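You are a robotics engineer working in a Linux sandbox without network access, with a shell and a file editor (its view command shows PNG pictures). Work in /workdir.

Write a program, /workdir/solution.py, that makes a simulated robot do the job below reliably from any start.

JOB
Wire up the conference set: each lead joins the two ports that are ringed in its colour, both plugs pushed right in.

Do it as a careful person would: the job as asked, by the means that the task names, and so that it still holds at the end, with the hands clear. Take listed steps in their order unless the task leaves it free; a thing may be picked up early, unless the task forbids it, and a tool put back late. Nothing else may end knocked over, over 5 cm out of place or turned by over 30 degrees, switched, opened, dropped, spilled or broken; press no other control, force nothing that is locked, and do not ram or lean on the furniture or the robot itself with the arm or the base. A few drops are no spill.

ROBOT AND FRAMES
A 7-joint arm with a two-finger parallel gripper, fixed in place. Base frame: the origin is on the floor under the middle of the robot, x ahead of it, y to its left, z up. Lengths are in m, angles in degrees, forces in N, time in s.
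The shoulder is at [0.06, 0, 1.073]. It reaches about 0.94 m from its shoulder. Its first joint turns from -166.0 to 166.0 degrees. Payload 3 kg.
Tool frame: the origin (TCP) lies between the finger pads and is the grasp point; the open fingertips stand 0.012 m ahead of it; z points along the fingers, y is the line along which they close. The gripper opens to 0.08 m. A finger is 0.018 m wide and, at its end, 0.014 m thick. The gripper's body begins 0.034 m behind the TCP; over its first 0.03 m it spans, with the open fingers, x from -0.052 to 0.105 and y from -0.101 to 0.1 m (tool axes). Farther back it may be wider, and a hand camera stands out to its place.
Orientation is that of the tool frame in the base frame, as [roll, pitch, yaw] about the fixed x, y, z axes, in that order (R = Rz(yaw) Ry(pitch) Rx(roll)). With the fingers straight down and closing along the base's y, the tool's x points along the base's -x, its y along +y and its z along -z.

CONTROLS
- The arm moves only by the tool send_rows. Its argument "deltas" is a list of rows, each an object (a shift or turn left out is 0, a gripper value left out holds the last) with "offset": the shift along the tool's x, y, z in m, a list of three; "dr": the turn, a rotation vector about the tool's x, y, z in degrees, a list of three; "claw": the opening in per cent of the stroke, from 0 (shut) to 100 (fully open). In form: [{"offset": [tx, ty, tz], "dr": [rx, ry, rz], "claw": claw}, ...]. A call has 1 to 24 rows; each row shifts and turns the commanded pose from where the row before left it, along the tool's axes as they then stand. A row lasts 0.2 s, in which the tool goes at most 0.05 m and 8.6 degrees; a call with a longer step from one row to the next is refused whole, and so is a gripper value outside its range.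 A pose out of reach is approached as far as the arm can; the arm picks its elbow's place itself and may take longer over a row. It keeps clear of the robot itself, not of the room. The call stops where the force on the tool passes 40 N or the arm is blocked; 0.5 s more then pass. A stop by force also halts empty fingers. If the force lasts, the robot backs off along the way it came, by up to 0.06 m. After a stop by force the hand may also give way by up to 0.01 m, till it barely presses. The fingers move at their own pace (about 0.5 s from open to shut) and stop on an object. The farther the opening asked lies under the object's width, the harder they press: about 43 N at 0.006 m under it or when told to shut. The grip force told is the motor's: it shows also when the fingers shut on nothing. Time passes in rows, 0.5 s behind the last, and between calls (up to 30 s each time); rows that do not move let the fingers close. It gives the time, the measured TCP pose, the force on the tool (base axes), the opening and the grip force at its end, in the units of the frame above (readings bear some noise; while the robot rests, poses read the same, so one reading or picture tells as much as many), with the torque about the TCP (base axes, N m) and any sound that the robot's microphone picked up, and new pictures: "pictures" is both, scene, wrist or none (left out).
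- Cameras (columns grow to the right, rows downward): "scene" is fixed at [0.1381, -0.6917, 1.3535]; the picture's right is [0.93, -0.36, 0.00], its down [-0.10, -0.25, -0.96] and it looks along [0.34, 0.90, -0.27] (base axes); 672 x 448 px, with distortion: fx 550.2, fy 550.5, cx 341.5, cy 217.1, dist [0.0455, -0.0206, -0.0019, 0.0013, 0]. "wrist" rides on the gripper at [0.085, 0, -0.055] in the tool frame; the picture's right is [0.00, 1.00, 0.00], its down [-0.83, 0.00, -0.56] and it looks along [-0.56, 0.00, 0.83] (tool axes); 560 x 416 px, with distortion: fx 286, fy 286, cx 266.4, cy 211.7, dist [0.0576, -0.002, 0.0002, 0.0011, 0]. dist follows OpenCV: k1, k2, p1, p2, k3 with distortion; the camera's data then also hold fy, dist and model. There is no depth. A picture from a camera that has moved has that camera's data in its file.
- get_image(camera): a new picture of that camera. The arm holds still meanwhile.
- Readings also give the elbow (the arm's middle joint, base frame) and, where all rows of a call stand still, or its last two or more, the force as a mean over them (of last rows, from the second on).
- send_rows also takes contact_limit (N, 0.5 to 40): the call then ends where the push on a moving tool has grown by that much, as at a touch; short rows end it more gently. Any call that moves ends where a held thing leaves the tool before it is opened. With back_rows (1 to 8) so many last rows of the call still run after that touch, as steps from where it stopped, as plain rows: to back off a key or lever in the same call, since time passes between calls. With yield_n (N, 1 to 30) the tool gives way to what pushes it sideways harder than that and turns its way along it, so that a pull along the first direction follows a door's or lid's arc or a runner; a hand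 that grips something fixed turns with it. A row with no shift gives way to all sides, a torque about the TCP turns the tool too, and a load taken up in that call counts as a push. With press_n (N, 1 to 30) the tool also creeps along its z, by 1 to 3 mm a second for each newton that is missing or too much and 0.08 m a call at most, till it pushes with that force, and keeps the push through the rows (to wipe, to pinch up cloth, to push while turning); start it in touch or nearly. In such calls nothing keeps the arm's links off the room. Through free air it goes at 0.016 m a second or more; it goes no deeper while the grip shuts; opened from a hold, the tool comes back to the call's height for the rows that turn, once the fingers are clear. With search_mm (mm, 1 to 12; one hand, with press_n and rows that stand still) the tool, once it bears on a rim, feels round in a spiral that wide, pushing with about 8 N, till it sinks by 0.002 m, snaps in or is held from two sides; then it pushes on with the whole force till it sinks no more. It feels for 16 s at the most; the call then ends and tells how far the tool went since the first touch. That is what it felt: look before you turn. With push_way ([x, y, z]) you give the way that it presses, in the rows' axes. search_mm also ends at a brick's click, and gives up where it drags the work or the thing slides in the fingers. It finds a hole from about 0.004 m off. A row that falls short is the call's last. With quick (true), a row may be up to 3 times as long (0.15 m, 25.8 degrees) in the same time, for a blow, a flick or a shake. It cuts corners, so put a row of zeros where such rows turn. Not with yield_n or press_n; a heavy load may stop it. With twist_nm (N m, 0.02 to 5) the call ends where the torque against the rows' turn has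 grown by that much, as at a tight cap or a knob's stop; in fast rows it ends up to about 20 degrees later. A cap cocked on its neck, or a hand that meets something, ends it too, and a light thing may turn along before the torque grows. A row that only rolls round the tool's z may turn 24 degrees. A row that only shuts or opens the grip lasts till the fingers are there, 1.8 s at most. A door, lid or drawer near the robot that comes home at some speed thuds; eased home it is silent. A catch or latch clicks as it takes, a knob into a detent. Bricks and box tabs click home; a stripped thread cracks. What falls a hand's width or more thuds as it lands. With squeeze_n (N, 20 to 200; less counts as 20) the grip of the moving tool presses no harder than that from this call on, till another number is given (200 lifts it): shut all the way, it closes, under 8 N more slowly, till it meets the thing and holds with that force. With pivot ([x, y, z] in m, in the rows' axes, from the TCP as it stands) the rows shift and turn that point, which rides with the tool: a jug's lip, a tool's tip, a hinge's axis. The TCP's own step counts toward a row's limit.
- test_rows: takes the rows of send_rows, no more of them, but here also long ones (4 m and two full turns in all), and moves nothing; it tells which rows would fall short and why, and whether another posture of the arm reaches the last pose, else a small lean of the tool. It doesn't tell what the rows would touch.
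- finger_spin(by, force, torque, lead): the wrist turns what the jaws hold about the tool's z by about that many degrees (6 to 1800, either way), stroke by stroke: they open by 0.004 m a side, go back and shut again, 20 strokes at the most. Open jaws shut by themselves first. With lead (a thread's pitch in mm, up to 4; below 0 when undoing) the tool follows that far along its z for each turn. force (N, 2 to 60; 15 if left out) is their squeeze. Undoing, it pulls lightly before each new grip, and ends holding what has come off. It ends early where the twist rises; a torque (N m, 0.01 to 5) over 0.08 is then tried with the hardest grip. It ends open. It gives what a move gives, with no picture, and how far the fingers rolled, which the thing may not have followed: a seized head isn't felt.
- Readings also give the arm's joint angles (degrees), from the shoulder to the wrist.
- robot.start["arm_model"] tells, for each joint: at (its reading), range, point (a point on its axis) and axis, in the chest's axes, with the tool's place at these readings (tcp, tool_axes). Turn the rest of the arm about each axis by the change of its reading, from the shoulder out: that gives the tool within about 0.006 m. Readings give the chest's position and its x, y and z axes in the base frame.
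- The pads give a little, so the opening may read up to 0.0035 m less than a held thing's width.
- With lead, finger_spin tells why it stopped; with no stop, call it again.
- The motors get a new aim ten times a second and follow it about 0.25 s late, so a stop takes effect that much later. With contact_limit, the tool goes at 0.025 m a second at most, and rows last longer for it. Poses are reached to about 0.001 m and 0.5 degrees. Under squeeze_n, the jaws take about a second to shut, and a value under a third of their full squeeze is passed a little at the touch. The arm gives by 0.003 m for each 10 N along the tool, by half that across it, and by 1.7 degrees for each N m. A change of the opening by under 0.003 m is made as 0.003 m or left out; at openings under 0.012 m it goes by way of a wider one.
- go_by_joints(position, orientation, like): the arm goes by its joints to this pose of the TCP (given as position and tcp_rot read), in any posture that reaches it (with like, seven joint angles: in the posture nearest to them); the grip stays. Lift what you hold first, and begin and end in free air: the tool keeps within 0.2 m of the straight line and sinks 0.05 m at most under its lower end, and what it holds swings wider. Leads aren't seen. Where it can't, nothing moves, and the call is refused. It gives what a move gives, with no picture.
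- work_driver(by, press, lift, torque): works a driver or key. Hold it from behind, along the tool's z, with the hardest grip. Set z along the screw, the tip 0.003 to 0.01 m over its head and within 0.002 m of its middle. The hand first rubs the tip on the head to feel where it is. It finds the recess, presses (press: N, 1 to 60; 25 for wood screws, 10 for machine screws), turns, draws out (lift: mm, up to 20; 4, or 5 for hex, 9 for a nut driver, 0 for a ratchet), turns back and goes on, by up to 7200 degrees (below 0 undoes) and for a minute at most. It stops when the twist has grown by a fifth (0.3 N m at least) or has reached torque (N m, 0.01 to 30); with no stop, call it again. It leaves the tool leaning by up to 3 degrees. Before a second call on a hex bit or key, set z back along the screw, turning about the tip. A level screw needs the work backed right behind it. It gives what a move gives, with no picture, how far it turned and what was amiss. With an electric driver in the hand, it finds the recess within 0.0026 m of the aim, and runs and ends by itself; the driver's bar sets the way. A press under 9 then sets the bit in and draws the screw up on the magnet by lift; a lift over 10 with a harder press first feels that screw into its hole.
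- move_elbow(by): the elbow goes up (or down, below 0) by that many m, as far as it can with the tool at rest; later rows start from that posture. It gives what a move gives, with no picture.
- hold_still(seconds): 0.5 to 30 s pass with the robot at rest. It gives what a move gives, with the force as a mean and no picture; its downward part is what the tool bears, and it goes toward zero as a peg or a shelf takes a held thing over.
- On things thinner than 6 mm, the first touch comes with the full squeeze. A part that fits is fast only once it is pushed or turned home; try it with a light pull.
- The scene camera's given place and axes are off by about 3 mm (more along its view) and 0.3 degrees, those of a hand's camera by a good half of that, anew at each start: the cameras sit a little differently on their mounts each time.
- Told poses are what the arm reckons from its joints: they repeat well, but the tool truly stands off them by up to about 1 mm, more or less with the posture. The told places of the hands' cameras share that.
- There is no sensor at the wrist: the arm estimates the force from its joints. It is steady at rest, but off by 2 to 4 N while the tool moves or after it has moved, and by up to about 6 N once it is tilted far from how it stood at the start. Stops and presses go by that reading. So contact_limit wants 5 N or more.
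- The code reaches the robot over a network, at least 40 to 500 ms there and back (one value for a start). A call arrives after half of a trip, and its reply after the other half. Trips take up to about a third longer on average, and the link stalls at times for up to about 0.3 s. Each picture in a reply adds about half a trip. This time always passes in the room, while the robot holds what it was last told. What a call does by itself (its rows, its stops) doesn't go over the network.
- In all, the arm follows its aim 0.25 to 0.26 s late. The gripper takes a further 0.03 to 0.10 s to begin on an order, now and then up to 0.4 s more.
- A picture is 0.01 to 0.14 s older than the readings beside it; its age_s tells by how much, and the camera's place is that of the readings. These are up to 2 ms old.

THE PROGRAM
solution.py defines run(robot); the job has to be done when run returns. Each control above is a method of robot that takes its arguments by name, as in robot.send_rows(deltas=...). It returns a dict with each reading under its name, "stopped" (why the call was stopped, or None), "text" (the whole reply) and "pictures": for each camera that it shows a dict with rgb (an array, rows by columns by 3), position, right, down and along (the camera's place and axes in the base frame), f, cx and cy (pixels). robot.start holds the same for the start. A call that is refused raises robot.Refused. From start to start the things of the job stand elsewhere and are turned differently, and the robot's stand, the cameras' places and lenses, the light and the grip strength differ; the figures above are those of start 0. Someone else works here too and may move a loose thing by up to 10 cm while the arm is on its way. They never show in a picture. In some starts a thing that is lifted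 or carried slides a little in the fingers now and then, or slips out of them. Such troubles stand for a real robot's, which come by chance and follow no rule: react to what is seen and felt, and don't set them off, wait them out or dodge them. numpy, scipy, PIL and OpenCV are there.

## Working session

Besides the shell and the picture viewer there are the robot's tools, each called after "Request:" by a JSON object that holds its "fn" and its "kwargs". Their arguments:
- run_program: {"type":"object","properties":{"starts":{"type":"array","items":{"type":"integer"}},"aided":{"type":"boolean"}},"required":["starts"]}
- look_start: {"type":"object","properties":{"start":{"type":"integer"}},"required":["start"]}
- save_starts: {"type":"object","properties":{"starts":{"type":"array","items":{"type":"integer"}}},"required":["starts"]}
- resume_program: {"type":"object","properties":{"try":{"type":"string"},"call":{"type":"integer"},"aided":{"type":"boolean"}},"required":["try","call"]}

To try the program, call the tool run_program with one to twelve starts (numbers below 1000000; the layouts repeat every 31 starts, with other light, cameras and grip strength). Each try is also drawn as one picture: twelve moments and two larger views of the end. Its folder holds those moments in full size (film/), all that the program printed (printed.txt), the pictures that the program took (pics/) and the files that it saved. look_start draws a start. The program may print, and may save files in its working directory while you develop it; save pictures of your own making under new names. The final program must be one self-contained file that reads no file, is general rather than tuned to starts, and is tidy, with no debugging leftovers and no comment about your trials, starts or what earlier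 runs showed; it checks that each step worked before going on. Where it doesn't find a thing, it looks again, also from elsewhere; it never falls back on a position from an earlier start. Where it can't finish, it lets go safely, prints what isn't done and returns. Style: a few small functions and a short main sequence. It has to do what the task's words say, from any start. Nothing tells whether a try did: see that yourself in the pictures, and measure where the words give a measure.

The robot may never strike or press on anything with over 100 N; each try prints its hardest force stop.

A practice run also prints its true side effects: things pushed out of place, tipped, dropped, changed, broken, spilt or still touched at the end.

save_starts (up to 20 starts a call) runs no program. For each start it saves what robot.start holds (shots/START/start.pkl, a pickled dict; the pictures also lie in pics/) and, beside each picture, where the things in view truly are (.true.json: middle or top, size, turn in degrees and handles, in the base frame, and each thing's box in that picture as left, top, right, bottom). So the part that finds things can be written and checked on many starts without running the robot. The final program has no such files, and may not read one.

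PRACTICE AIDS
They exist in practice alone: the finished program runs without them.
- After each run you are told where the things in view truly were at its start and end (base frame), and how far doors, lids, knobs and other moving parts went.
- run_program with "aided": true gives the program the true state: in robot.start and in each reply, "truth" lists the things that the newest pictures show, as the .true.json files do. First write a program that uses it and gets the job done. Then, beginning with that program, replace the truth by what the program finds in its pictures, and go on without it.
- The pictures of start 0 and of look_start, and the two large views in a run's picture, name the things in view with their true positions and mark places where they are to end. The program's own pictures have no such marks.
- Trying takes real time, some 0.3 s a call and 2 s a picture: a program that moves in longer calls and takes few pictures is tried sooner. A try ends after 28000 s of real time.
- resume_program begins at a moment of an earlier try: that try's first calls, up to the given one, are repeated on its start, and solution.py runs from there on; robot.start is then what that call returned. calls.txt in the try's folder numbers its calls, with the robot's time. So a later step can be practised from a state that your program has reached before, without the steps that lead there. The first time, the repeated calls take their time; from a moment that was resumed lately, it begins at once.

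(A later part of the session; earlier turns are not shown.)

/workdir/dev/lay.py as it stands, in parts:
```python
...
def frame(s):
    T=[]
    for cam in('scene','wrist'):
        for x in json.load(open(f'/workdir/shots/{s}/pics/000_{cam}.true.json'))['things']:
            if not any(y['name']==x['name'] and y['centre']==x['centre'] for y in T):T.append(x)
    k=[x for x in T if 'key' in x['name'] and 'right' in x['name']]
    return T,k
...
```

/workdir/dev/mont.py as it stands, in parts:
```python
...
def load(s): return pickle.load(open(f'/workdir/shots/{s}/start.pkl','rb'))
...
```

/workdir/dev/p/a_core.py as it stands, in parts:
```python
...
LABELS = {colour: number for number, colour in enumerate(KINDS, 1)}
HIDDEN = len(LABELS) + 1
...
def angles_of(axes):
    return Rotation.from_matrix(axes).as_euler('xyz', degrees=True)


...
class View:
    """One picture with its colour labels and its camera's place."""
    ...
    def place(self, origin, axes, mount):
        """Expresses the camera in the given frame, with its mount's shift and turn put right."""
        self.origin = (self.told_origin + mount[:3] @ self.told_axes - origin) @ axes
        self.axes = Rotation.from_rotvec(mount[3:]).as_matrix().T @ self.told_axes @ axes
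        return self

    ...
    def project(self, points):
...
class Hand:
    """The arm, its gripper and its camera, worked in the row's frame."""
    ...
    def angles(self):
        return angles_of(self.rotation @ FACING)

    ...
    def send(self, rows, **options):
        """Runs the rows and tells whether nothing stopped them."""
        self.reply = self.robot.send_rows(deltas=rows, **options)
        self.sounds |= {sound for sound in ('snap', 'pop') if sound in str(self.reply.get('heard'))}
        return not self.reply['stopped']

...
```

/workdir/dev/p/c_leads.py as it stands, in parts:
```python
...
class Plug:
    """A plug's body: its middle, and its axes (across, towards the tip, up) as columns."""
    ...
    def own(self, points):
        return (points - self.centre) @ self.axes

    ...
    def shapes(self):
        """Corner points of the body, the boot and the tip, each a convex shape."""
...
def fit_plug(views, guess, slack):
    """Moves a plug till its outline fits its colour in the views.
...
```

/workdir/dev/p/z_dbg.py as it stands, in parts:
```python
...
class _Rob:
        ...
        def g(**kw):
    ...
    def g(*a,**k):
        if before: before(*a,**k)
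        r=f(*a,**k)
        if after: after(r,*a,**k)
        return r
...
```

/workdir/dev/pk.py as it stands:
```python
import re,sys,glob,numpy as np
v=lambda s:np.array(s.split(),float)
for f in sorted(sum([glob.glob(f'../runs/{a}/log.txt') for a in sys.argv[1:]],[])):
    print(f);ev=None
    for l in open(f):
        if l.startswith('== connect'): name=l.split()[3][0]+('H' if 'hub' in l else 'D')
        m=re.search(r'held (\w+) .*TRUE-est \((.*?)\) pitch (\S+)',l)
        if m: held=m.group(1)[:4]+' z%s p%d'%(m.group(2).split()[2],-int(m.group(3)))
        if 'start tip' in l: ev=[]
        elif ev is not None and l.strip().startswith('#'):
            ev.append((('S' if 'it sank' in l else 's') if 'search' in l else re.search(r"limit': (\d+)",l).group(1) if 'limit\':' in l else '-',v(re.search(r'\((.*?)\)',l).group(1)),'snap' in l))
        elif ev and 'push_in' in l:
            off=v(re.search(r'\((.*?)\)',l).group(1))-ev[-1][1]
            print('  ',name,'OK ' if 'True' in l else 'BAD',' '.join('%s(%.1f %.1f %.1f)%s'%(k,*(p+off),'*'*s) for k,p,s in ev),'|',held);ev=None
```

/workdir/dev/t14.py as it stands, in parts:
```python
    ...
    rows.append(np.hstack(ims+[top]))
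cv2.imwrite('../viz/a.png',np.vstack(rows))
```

```bash
cd /workdir/dev; python3 pk.py '017_start0' '017_start2' '017_start10' '017_start16' '017_start27' '017_start19' | sed 's/ 24(/ a(/;s/ 36(/ b(/;s/| \(same\|CORR\)/|/' | cut -c3-120
```

```text
/runs/017_start0/log.txt
 yH OK  7(0.3 4.7 0.2) a(0.0 11.0 0.4)* | z-1.2 p0
 pD OK  7(-0.4 -0.4 -1.1) S(-0.6 7.8 0.2) a(-0.4 9.5 0.2)* | z-0.8 p0
 pH OK  7(-0.9 -0.7 0.2) S(-0.7 3.5 0.5) a(-0.7 8.1 0.7)* | z-0.8 p2
 rH OK  7(-0.5 7.3 -1.1) a(-0.3 13.6 -1.1)* | z-0.0 p0
 gH OK  7(-0.2 6.1 -1.0) a(-0.2 13.2 -0.7)* | z-1.0 p2
 bD OK  7(0.2 3.6 -0.5) S(-1.0 6.8 0.3) a(-0.7 8.3 0.3)* | z-1.0 p1
 bH OK  7(0.2 1.2 -0.5) S(-1.0 2.3 0.3) a(-0.2 7.8 0.4)* | z-1.3 p0
 yD OK  7(0.0 2.1 -0.9) S(-0.8 8.8 0.2) a(-0.5 11.1 0.4) b(0.0 13.1 0.3)* | z-1.9 p3
 rD OK  7(0.5 3.6 -0.9) S(0.0 10.6 -0.1) a(0.1 11.6 -0.1)* | z-0.5 p0
 gD OK  7(0.0 5.0 -0.4) a(-0.3 11.1 -1.0)* | z-0.6 p0
/runs/017_start10/log.txt
 yH OK  7(0.4 0.4 0.0) S(-0.9 11.6 0.4)* | z-1.4 p0
 pD OK  7(0.0 0.8 -0.6) s(0.6 4.6 0.1) a(0.6 8.2 0.2)* | z-1.4 p0
 pH OK  7(0.7 0.3 -0.3) S(-1.0 4.4 0.7) a(-0.3 8.9 0.6)* | z-0.7 p0
 rH OK  7(-0.4 6.6 0.2) a(-0.4 12.8 0.4)* | z-1.1 p0
 gH OK  7(-0.5 6.6 0.1) a(-0.4 13.6 0.3)* | z-0.5 p0
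 bD BAD 7(-0.1 -0.4 -0.8) s(1.1 1.5 2.5) a(1.2 3.7 3.1) b(1.2 4.7 3.7) | z-0.7 p0
 bD OK  7(0.5 1.0 -0.0) S(0.7 3.4 0.2) a(0.5 4.3 0.6) b(0.5 8.7 0.3)* | z-1.9 p-5
 bH OK  7(0.5 2.4 -0.9) S(-0.4 4.2 -0.1) a(0.1 8.5 -0.1)* | z-1.0 p0
 yD BAD 7(-0.2 -0.1 0.1) S(-0.4 5.8 0.8) a(-0.4 5.9 1.0) b(-0.3 7.5 0.9) | z-0.7 p0
 yD OK  7(-0.7 2.1 0.8) S(-0.2 6.0 0.6) a(-0.1 7.0 0.9) b(-0.1 11.4 0.8)* | z-1.1 p0
 rD OK  7(0.4 3.6 -1.5) S(0.0 8.4 0.0) a(0.0 8.4 0.0) b(-0.2 12.6 -1.0)* | z-1.2 p0
 gD OK  7(0.4 -0.3 0.4) S(0.8 9.0 -1.2) a(0.7 11.7 -1.7)* | z-1.0 p0
/runs/017_start16/log.txt
 yH OK  7(0.1 6.0 0.0) a(0.3 12.8 0.1)* | z-0.3 p0
 pD OK  7(0.7 2.1 -0.8) s(-0.7 4.7 -1.3) a(0.1 8.8 -0.7)* | z-0.9 p0
 pH BAD 7(-0.4 3.1 -0.7) s(0.7 6.1 3.7) a(0.7 6.1 3.7) b(0.8 7.1 4.7) | z-0.9 p0
 pH BAD 7(-0.2 4.0 0.2) s(-0.1 6.6 1.3) a(-0.2 6.8 1.5) b(-0.2 9.0 1.6) | z-1.7 p-4
 pH OK  7(-0.2 4.7 -0.1) a(-0.2 11.8 -0.3)* | z-2.6 p-4
 rH OK  7(-0.3 6.3 -0.4) a(-0.2 12.9 -0.7)* | z-0.8 p0
 gH OK  7(0.1 4.4 -0.2) S(0.1 7.7 -1.0) a(0.4 12.8 -0.7)* | z-0.9 p0
 bD BAD 7(-0.6 0.1 -0.2) s(0.0 4.1 4.7) a(-0.1 4.1 4.7) b(0.6 4.6 5.4) | z-0.2 p0
 bD OK  7(0.1 0.7 -0.6) s(-1.4 4.4 -2.1) a(-0.2 9.7 0.2)* | z-2.6 p-8
 bH OK  7(-0.9 1.4 0.0) s(-0.2 4.0 0.7) a(-0.3 8.7 0.7)* | z-1.2 p0
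 yD OK  7(-0.8 1.4 -1.1) S(-0.4 6.1 -0.4) a(-0.1 6.3 -0.2) b(-0.3 11.2 -0.3)* | z-0.6 p0
 rD BAD 7(0.6 4.2 0.4) a(0.2 7.6 0.0) b(0.2 7.9 0.2) | z-0.7 p0
 rD OK  7(0.2 3.4 -0.2) S(0.5 7.6 -0.9) a(0.2 13.3 -0.9)* | z-0.0 p1
 gD OK  7(-0.1 6.0 1.2) a(0.2 13.7 -0.3)* | z-1.0 p0
/runs/017_start19/log.txt
 yH OK  7(-0.2 5.5 0.3) a(-0.1 12.6 0.2)* | z-0.2 p0
 pD BAD 7(-1.3 0.3 -0.7) S(0.2 2.8 0.2) a(0.3 3.2 0.3) | z-0.7 p0
 pD BAD 7(-0.8 0.2 -1.4) s(-0.8 2.9 1.9) a(-0.2 3.6 2.8) b(0.3 3.8 3.1) | z-0.5 p-1
 pD OK  7(-0.7 0.6 0.1) S(0.2 3.2 0.7) a(0.7 4.0 0.9) b(0.6 7.9 0.7)* | z-0.9 p-4
 rH OK  7(0.6 0.0 -0.5) S(-0.2 8.1 0.5) a(-0.1 9.1 0.4) b(0.2 13.0 0.0)* | z1.2 p2
 rH OK  7(0.6 0.9 -0.3) S(1.0 4.6 -0.3) a(0.9 8.9 -0.3)* | z0.4 p0
 gH OK  7(-0.2 6.1 -0.1) a(0.0 12.3 0.0)* | z-1.0 p0
 bD OK  7(-0.3 -0.9 -0.8) S(0.4 2.7 0.1) a(0.3 7.3 0.2)* | z-0.4 p0
 bH OK  7(0.3 1.3 -0.9) S(-0.7 3.6 0.2) a(-0.3 8.9 0.4)* | z-0.9 p0
 yD BAD 7(-0.6 2.0 -0.6) S(-0.2 6.1 0.1) a(-0.1 7.0 0.3) b(0.2 7.2 0.5) | z-0.7 p0
 yD OK  7(-0.5 2.0 -0.1) S(0.0 5.8 0.1) a(0.4 7.0 0.3) b(0.1 11.4 0.3)* | z-1.1 p0
 rD OK  7(0.4 5.4 0.0) a(0.4 13.3 0.0)* | z-0.7 p0
 gD OK  7(0.1 5.7 0.5) a(-0.1 13.9 -0.8)* | z-0.6 p0
/runs/017_start2/log.txt
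 yH OK  7(-0.3 4.9 -1.0) a(-0.3 11.7 -0.4)* | z-0.8 p3
 pD OK  7(0.0 2.3 -0.1) S(-0.1 5.1 -0.3) a(-0.1 9.1 -0.1)* | z0.3 p-1
 pH OK  7(-0.4 2.3 0.1) S(0.1 4.1 0.0) a(-0.2 9.2 0.0)* | z-0.9 p0
 rH BAD 7(0.1 0.3 -0.2) S(-0.6 6.6 0.8) a(-0.5 6.7 0.7) b(-0.2 11.9 -0.8) | z-0.3 p0
 rH OK  7(0.3 1.0 -0.7) S(-0.5 7.6 0.1) a(-0.4 7.6 0.2) b(-0.1 13.9 -0.7)* | z0.1 p2
 gH OK  7(-0.1 6.7 -0.1) a(0.1 13.3 0.2)* | z-0.4 p0
 bD OK  7(1.2 -0.5 -1.5) S(-0.3 4.5 0.1) a(0.3 8.0 0.0)* | z0.3 p0
 bH OK  7(0.6 1.1 -0.6) S(-0.7 3.3 0.3) a(-0.2 8.2 0.4)* | z-0.0 p0
 yD OK  7(-0.7 1.8 0.5) S(-0.3 7.3 0.2) a(-0.3 8.2 0.8) b(-0.1 12.5 0.7)* | z-0.9 p0
 rD OK  7(1.0 2.2 -1.4) S(-0.2 8.0 0.3) a(0.0 8.0 0.5) b(0.1 13.1 -0.5)* | z-0.2 p0
 gD BAD 7(-0.3 -0.5 -0.3) S(-0.4 6.1 0.8) a(-0.5 6.2 0.8) b(-0.5 9.5 -0.6) | z-0.7 p0
 gD OK  7(-0.1 0.9 1.1) S(0.3 8.5 1.7) a(0.4 10.7 1.0) b(0.3 12.2 -0.2)* | z-0.1 p3
/runs/017_start27/log.txt
 yH BAD 7(0.2 1.7 -0.4) S(-0.7 1.9 3.1) a(0.0 7.0 2.2) b(-0.1 10.4 0.9) | z-0.7 p0
 yH OK  7(-0.3 6.4 0.5) a(-0.1 14.1 0.7)* | z-1.4 p1
 pD OK  7(0.1 4.3 -0.2) S(0.1 9.4 0.2)* | z-0.4 p0
 pH OK  7(0.4 2.6 -0.5) S(0.5 4.4 -0.1) a(0.5 9.0 0.0)* | z-0.7 p0
 rH OK  7(0.1 5.5 -0.1) a(0.1 14.3 -0.2)* | z0.5 p0
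 gH OK  7(0.2 7.3 0.4) a(0.2 15.0 0.4)* | z0.3 p0
 bD BAD 7(0.0 1.8 -0.6) s(-0.5 4.9 2.3) a(0.7 7.9 3.8) b(0.8 8.1 3.8) | z-2.2 p1
 bD OK  7(-0.2 3.3 -0.4) s(0.7 6.4 2.8) a(0.8 12.0 3.3)* | z-2.6 p-2
 bH OK  7(0.5 2.3 -1.5) S(-0.3 4.2 0.4) a(-0.1 8.0 0.4)* | z0.3 p0
 yD OK  7(-0.4 3.8 -0.5) s(-0.2 8.6 -0.3) a(-0.1 13.0 -0.6)* | z-0.3 p0
 rD OK  7(0.7 3.5 -0.4) s(0.4 8.8 0.7) a(0.1 13.6 0.4)* | z-0.3 p0
 gD OK  7(0.0 6.3 1.7) a(0.0 11.7 0.1) b(-0.3 13.8 -1.1)* | z0.0 p0
```

```bash
cd /workdir; cat > dev/p/t_push.py <<'E'


def run(robot):
    import pickle,json
    cfg=json.load(open('/workdir/dev/cfg.json'))
    f=pickle.load(open('/workdir/runs/%s/frame.pkl'%cfg['run'],'rb'))
    hand=Hand(robot);hand.origin,hand.axes,hand.mount=f['origin'],f['axes'],f['mount']
    def rep(tag):
        r=hand.reply
        print(tag,(hand.position*1e3).round(1),hand.angles.round(1),'F',(np.array(r['force'])@hand.axes).round(1),'T',(np.array(r['torque'])@hand.axes).round(2),r.get('heard',''),(r['stopped'] or '')[:75])
    def rows(v,n,**o):
        hand.send([{'offset':(np.array(v)*1e-3@hand.rotation).tolist()}]*n,**o)
    rep('start')
    exec(cfg['code'])
E
cat dev/p/a_core.py dev/p/t_push.py > solution.py
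python3 - <<'E'
import json
json.dump(dict(run='017_start28',code='''
for i in range(11):
    rows([0,1,0],1);rep(i)
    if hand.reply['stopped']: break
'''),open('/workdir/dev/cfg.json','w'))
E
```

```text
(no output)
```

Request:
{"fn": "resume_program", "kwargs": {"try": "017_start28", "call": 446}}

```text
start 28: the program ran to its end; ended at 956 s after 11 calls; force stops 4, the hardest at 42 N; side effects: cs green a is still touched; picture: runs/018_start28/film.png
truly, at the start (base frame, m): green lead middle [0.297, 0.521, 0.928]; green plug middle [0.15, 0.691, 0.932], turned 41.0 degrees; green plug middle [0.445, 0.351, 0.932], turned -139.0 degrees; blue lead middle [0.663, 0.098, 0.929]; blue plug middle [0.518, 0.239, 0.932], turned 46.0 degrees; blue plug middle [0.808, -0.044, 0.932], turned -134.0 degrees; red lead middle [0.337, 0.594, 0.929]; red plug middle [0.254, 0.764, 0.932], turned 30.0 degrees; red plug middle [0.377, 0.412, 0.937], turned -179.0 degrees; yellow lead middle [0.665, 0.169, 0.928]; yellow plug middle [0.505, 0.34, 0.932], turned 43.0 degrees; yellow plug middle [0.825, -0.003, 0.932], turned -137.0 degrees; purple lead middle [0.563, 0.312, 0.929]; purple plug middle [0.359, 0.475, 0.935], turned 56.0 degrees; purple plug middle [0.751, 0.129, 0.932], turned -136.0 degrees
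truly, at the end (base frame, m): green lead middle [0.363, 0.49, 0.95]; green plug middle [0.362, 0.645, 0.975], turned -49.0 degrees; blue lead middle [0.575, 0.261, 0.953]; red lead middle [0.429, 0.436, 0.95]; red plug middle [0.449, 0.554, 0.974], turned -49.0 degrees; yellow lead middle [0.629, 0.195, 0.947]; purple lead middle [0.677, 0.135, 0.944]; small pot plant middle [0.136, 0.888, 1.035], turned 45.0 degrees; brown soil middle [0.136, 0.883, 0.973], slid to -0.0 (shut 0.0, open 0.002)
truly, parts that move: white cupboard right key turns from 0 (shut) to 90 (open) degrees: 0 at the start, 0 to 0 on the way, 0 at the end; brown soil slides from 0 (shut) to 2 (open) mm: -0 at the start, -0 to -0 on the way, -0 at the end
start [-439.7  -36.5   61.2] [20.4 -0.1  0.5] F [ 1.8 -1.2  0.7] T [ 0.1   0.06 -0.01]  stopped in row 3: it sank and bears again, or is held from two sides; the c
0 [-439.7  -36.5   61.2] [20.4 -0.2  0.5] F [ 2.8 -4.4  1.2] T [0.1  0.04 0.  ]  
1 [-439.7  -36.5   61.2] [20.3 -0.2  0.5] F [ 3.  -8.7  1.4] T [ 0.1   0.03 -0.03]  
2 [-439.8  -36.4   61.2] [20.3 -0.2  0.5] F [  4.4 -11.9   1.8] T [ 0.09  0.03 -0.03]  
3 [-439.8  -36.4   61.3] [20.2 -0.2  0.5] F [  4.8 -16.1   2.3] T [ 0.1   0.04 -0.04]  
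4 [-439.8  -36.4   61.3] [20.2 -0.2  0.5] F [  4.6 -16.1   2.1] T [ 0.1   0.03 -0.06]  
5 [-439.8  -36.4   61.3] [20.1 -0.3  0.5] F [  4.9 -19.9   2.5] T [ 0.06  0.02 -0.08]  
6 [-439.8  -36.4   61.3] [20.  -0.3  0.5] F [  6.3 -23.2   3.3] T [ 0.03  0.02 -0.06]  
7 [-439.9  -36.4   61.3] [19.9 -0.3  0.5] F [  7.4 -26.    3.8] T [ 0.    0.   -0.08]  
8 [-440.2  -36.3   61.2] [19.7 -0.4  0.4] F [  6.6 -29.1   4.4] T [-0.06 -0.   -0.16]  
9 [-440.2  -36.3   61.2] [19.7 -0.4  0.3] F [  6.7 -28.7   4.1] T [-0.07 -0.   -0.16]  
10 [-440.7  -33.7   60.4] [19.7 -0.3  0.4] F [  5.8 -26.8   4. ] T [ 0.01  0.   -0.13]
```

```bash
cd /workdir; cat > dev/st2.py <<'E'
import re,glob,sys,numpy as np,collections
D=collections.defaultdict(list)
for d in sorted(sum([glob.glob('/workdir/runs/%s_start*'%a) for a in sys.argv[1:]],[])):
    L=open(d+'/log.txt').read().split('\n');fresh=False
    for i,l in enumerate(L):
        if l.startswith('== connect'): name=l.split()[3][0]+('H' if 'hub' in l else 'D')
        if 'grasp cost' in l: g=re.search(r'\[(\S+) (\S+)',l)
        if 'pick_up True' in l: fresh=True
        if l.startswith('    held') and 'TRUE' in l and fresh:
            fresh=False
            m=re.search(r' d \((\S+) (\S+) (\S+)\) \[(\S+) .*pitch (\S+) TRUE-est \((\S+) (\S+) (\S+)\) pitch (\S+)',L[i-1])
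            D[name].append((float(m[5])+float(m[9]),float(m[3]),float(m[4]),-float(m[9]),'CORR' in l,float(g[1])))
for k,v in sorted(D.items()):
    v=np.array(v);print(k,len(v),'pitch err %.1f±%.1f'%(v[:,0].mean(),v[:,0].std()),'dz %.1f±%.1f'%(v[:,1].mean(),v[:,1].std()),'true pitch %.1f±%.1f'%(v[:,3].mean(),v[:,3].std()),'corr %d'%v[:,4].sum(),'tilt %.0f'%v[:,5].mean(),np.round(np.sort(v[:,0])).astype(int))
E
python3 dev/st2.py 015 017; cat dev/t13.py | head -50
```

```text
bD 24 pitch err -0.1±0.6 dz 0.2±0.4 true pitch 0.5±1.2 corr 3 tilt 22 [-1 -1 -1 -1  0  0  0  0  0  0  0  0  0  0  0  0  0  0  0  0  0  1  1  2]
bH 25 pitch err -0.0±0.6 dz -0.0±0.4 true pitch 0.3±1.1 corr 2 tilt 10 [-1 -1  0  0  0  0  0  0  0  0  0  0  0  0  0  0  0  0  0  0  0  1  1  1
  1]
gD 32 pitch err 4.0±1.9 dz -0.7±0.4 true pitch 0.0±0.2 corr 24 tilt 27 [0 0 1 1 1 2 2 3 3 3 4 4 4 4 4 4 4 5 5 5 5 5 5 5 6 6 6 6 6 6 6 7]
gH 24 pitch err 1.4±1.0 dz -0.4±0.5 true pitch 0.1±0.4 corr 4 tilt 10 [0 0 0 0 0 1 1 1 1 1 1 1 1 1 1 2 2 2 2 2 3 3 3 4]
pD 27 pitch err 1.4±2.6 dz 0.4±0.8 true pitch -0.4±1.0 corr 6 tilt 20 [-1  0  0  0  0  0  0  0  0  0  0  0  1  1  1  1  1  1  1  2  2  2  2  2
  3  4 14]
pH 22 pitch err 2.1±1.3 dz -0.2±0.6 true pitch 0.0±1.2 corr 7 tilt 11 [0 0 0 0 1 1 1 1 2 2 2 2 2 2 2 3 3 3 3 4 4 6]
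rD 23 pitch err 0.7±1.2 dz 0.0±0.5 true pitch 0.3±0.9 corr 4 tilt 22 [-2 -1 -1  0  0  0  0  0  0  0  1  1  1  1  1  1  1  1  2  2  2  3  3]
rH 26 pitch err 1.1±1.1 dz 0.0±0.7 true pitch 0.2±0.9 corr 5 tilt 11 [-2  0  0  0  0  0  0  0  0  1  1  1  1  2  2  2  2  2  2  2  2  2  2  2
  3  4]
yD 24 pitch err -1.0±1.1 dz 0.3±0.7 true pitch 0.2±0.7 corr 1 tilt 10 [-4 -3 -2 -2 -2 -2 -2 -1 -1 -1 -1 -1 -1 -1 -1  0  0  0  0  0  0  0  0  1]
yH 24 pitch err -0.7±1.1 dz 0.4±0.4 true pitch 0.1±0.8 corr 1 tilt 12 [-3 -2 -2 -1 -1 -1 -1 -1 -1 -1 -1 -1 -1 -1 -1 -1  0  0  0  0  0  0  0  4]
import sys,pickle,glob,json
exec(''.join(open('/workdir/dev/p/'+f).read() for f in('a_core.py','b_ports.py','c_leads.py','d_act.py')))
def true(d,g):
    best=None
    for q in d['truth'] or []:
        if q['name']==g.colour+' plug':
            yw=q['yaw']-angles_of(d['axes'])[2];pt=q['tilt']-90;a=turned([pt,0,yw])[:,1]
            ce=(np.array(q['centre'])-d['origin'])@d['axes']+a*(0.005-g.kind.tip/2)-(0.926-d['origin'][2])*UP*1
            if best is None or norm(ce-g.centre)<norm(best[0]-g.centre): best=(ce,pt)
    return best
R=[]
for f in sorted(sum([glob.glob(f'../runs/{a}/held_*.pkl') for a in sys.argv[1:]],[])):
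    d=pickle.load(open(f,'rb'))
    if d['pos'][2]<.03: continue
    v=View(d['pic']).place(d['origin'],d['axes'],d['mount']);h=d['held'];col=h['colour']
    g=Plug(col,d['pos']+d['rot']@h['centre'],d['rot']@h['axes'])
    c,r=v.project(g.centre).round().astype(int);v.labels[:r,c-15:c+16]=HIDDEN
    r=fit_plug([v],g,[0.002,1e-5,0.002,3,0.2]);t=true(d,g)
    L=(15+g.kind.tip*1e3);p=angles_of(g.axes.T@r.axes)[0];z=g.own(r.centre)[2]*1e3
    tp=t[1]-angles_of(g.axes)[0];tz=g.own(t[0])[2]*1e3
    row=[np.degrees(np.arcsin(h['axes'][2,1])),p,tp,z,tz,z+L*np.radians(p),tz+L*np.radians(tp),r.match];R.append(row)
    if abs(p)>2.5 or abs(tp)>2.5 or abs(row[5])>1.3 or r.match<.85: print(f[8:].replace('/held_',':')[:-4],col[0],'tilt %.0f pitch %.1f/%.0f z %.1f/%.1f tip %.1f/%.1f match %.2f'%tuple(row))
R=np.array(R)
for m in(R[:,0]<15,R[:,0]>=15): print(m.sum(),'pitch err',(R[m,1]-R[m,2]).mean().round(1),(R[m,1]-R[m,2]).std().round(1),'tip err',(R[m,5]-R[m,6]).mean().round(1),(R[m,5]-R[m,6]).std().round(1),'true tip sd',R[m,6].std().round(1))
```

```bash
cd /workdir/dev; cat > t15.py <<'E'
import sys,pickle,glob,json
exec(''.join(open('/workdir/dev/p/'+f).read() for f in('a_core.py','b_ports.py','c_leads.py','d_act.py')))
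ims=[]
for f in sys.argv[1:]:
    d=pickle.load(open('../runs/'+f.replace(':','/held_')+'.pkl','rb'))
    v=View(d['pic']).place(d['origin'],d['axes'],d['mount']);h=d['held'];col=h['colour']
    g=Plug(col,d['pos']+d['rot']@h['centre'],d['rot']@h['axes'])
    c,r=v.project(g.centre).round().astype(int);lab=v.labels.copy();v.labels[:r,c-15:c+16]=HIDDEN
    s=fit_plug([v],g,[0.002,1e-5,0.002,3,0.2])
    im=cv2.cvtColor(d['pic']['rgb'],cv2.COLOR_RGB2BGR);x0,y0,K=c-50,r-60,3.5
    im=cv2.resize(np.clip(im[y0:y0+130,x0:x0+100]*1.5,0,255).astype(np.uint8),None,fx=K,fy=K,interpolation=cv2.INTER_CUBIC)
    m=cv2.resize((lab[y0:y0+130,x0:x0+100]==LABELS[col]).astype(np.uint8),None,fx=K,fy=K,interpolation=cv2.INTER_NEAREST)
    cv2.drawContours(im,cv2.findContours(m,cv2.RETR_LIST,cv2.CHAIN_APPROX_NONE)[0],-1,(255,255,255),1)
    for p,cl in((g,(0,255,255)),(s,(0,0,255))):
        for sh in p.shapes()[:2]: cv2.polylines(im,[cv2.convexHull(((v.project(sh)-[x0,y0]+.5)*K).astype(np.int32))],True,cl,1)
    cv2.putText(im,'%s p%.1f z%.1f'%(f[4:],angles_of(g.axes.T@s.axes)[0],g.own(s.centre)[2]*1e3),(2,14),0,.5,(255,255,0),1);ims.append(im)
while len(ims)%4: ims.append(ims[0]*0)
cv2.imwrite('../viz/a.png',np.vstack([np.hstack(ims[i:i+4]) for i in range(0,len(ims),4)]))
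E
for s in 28 7 2 0; do awk '/== connect the green port of its/,/== result/' ../runs/017_start$s/log.txt | grep -o 'sample [0-9]*' | head -1; done; awk '/== connect the purple port of the hub/,/== result/' ../runs/017_start16/log.txt | grep -o 'sample [0-9]*' | head -1
```

```text
sample 12
sample 12
sample 11
sample 10
sample 3
```

```bash
cd /workdir/dev; python3 t15.py 017_start28:012 017_start7:012 017_start2:011 017_start0:010 017_start16:003 017_start7:005 017_start7:006 017_start7:001
```

```text
(no output)
```

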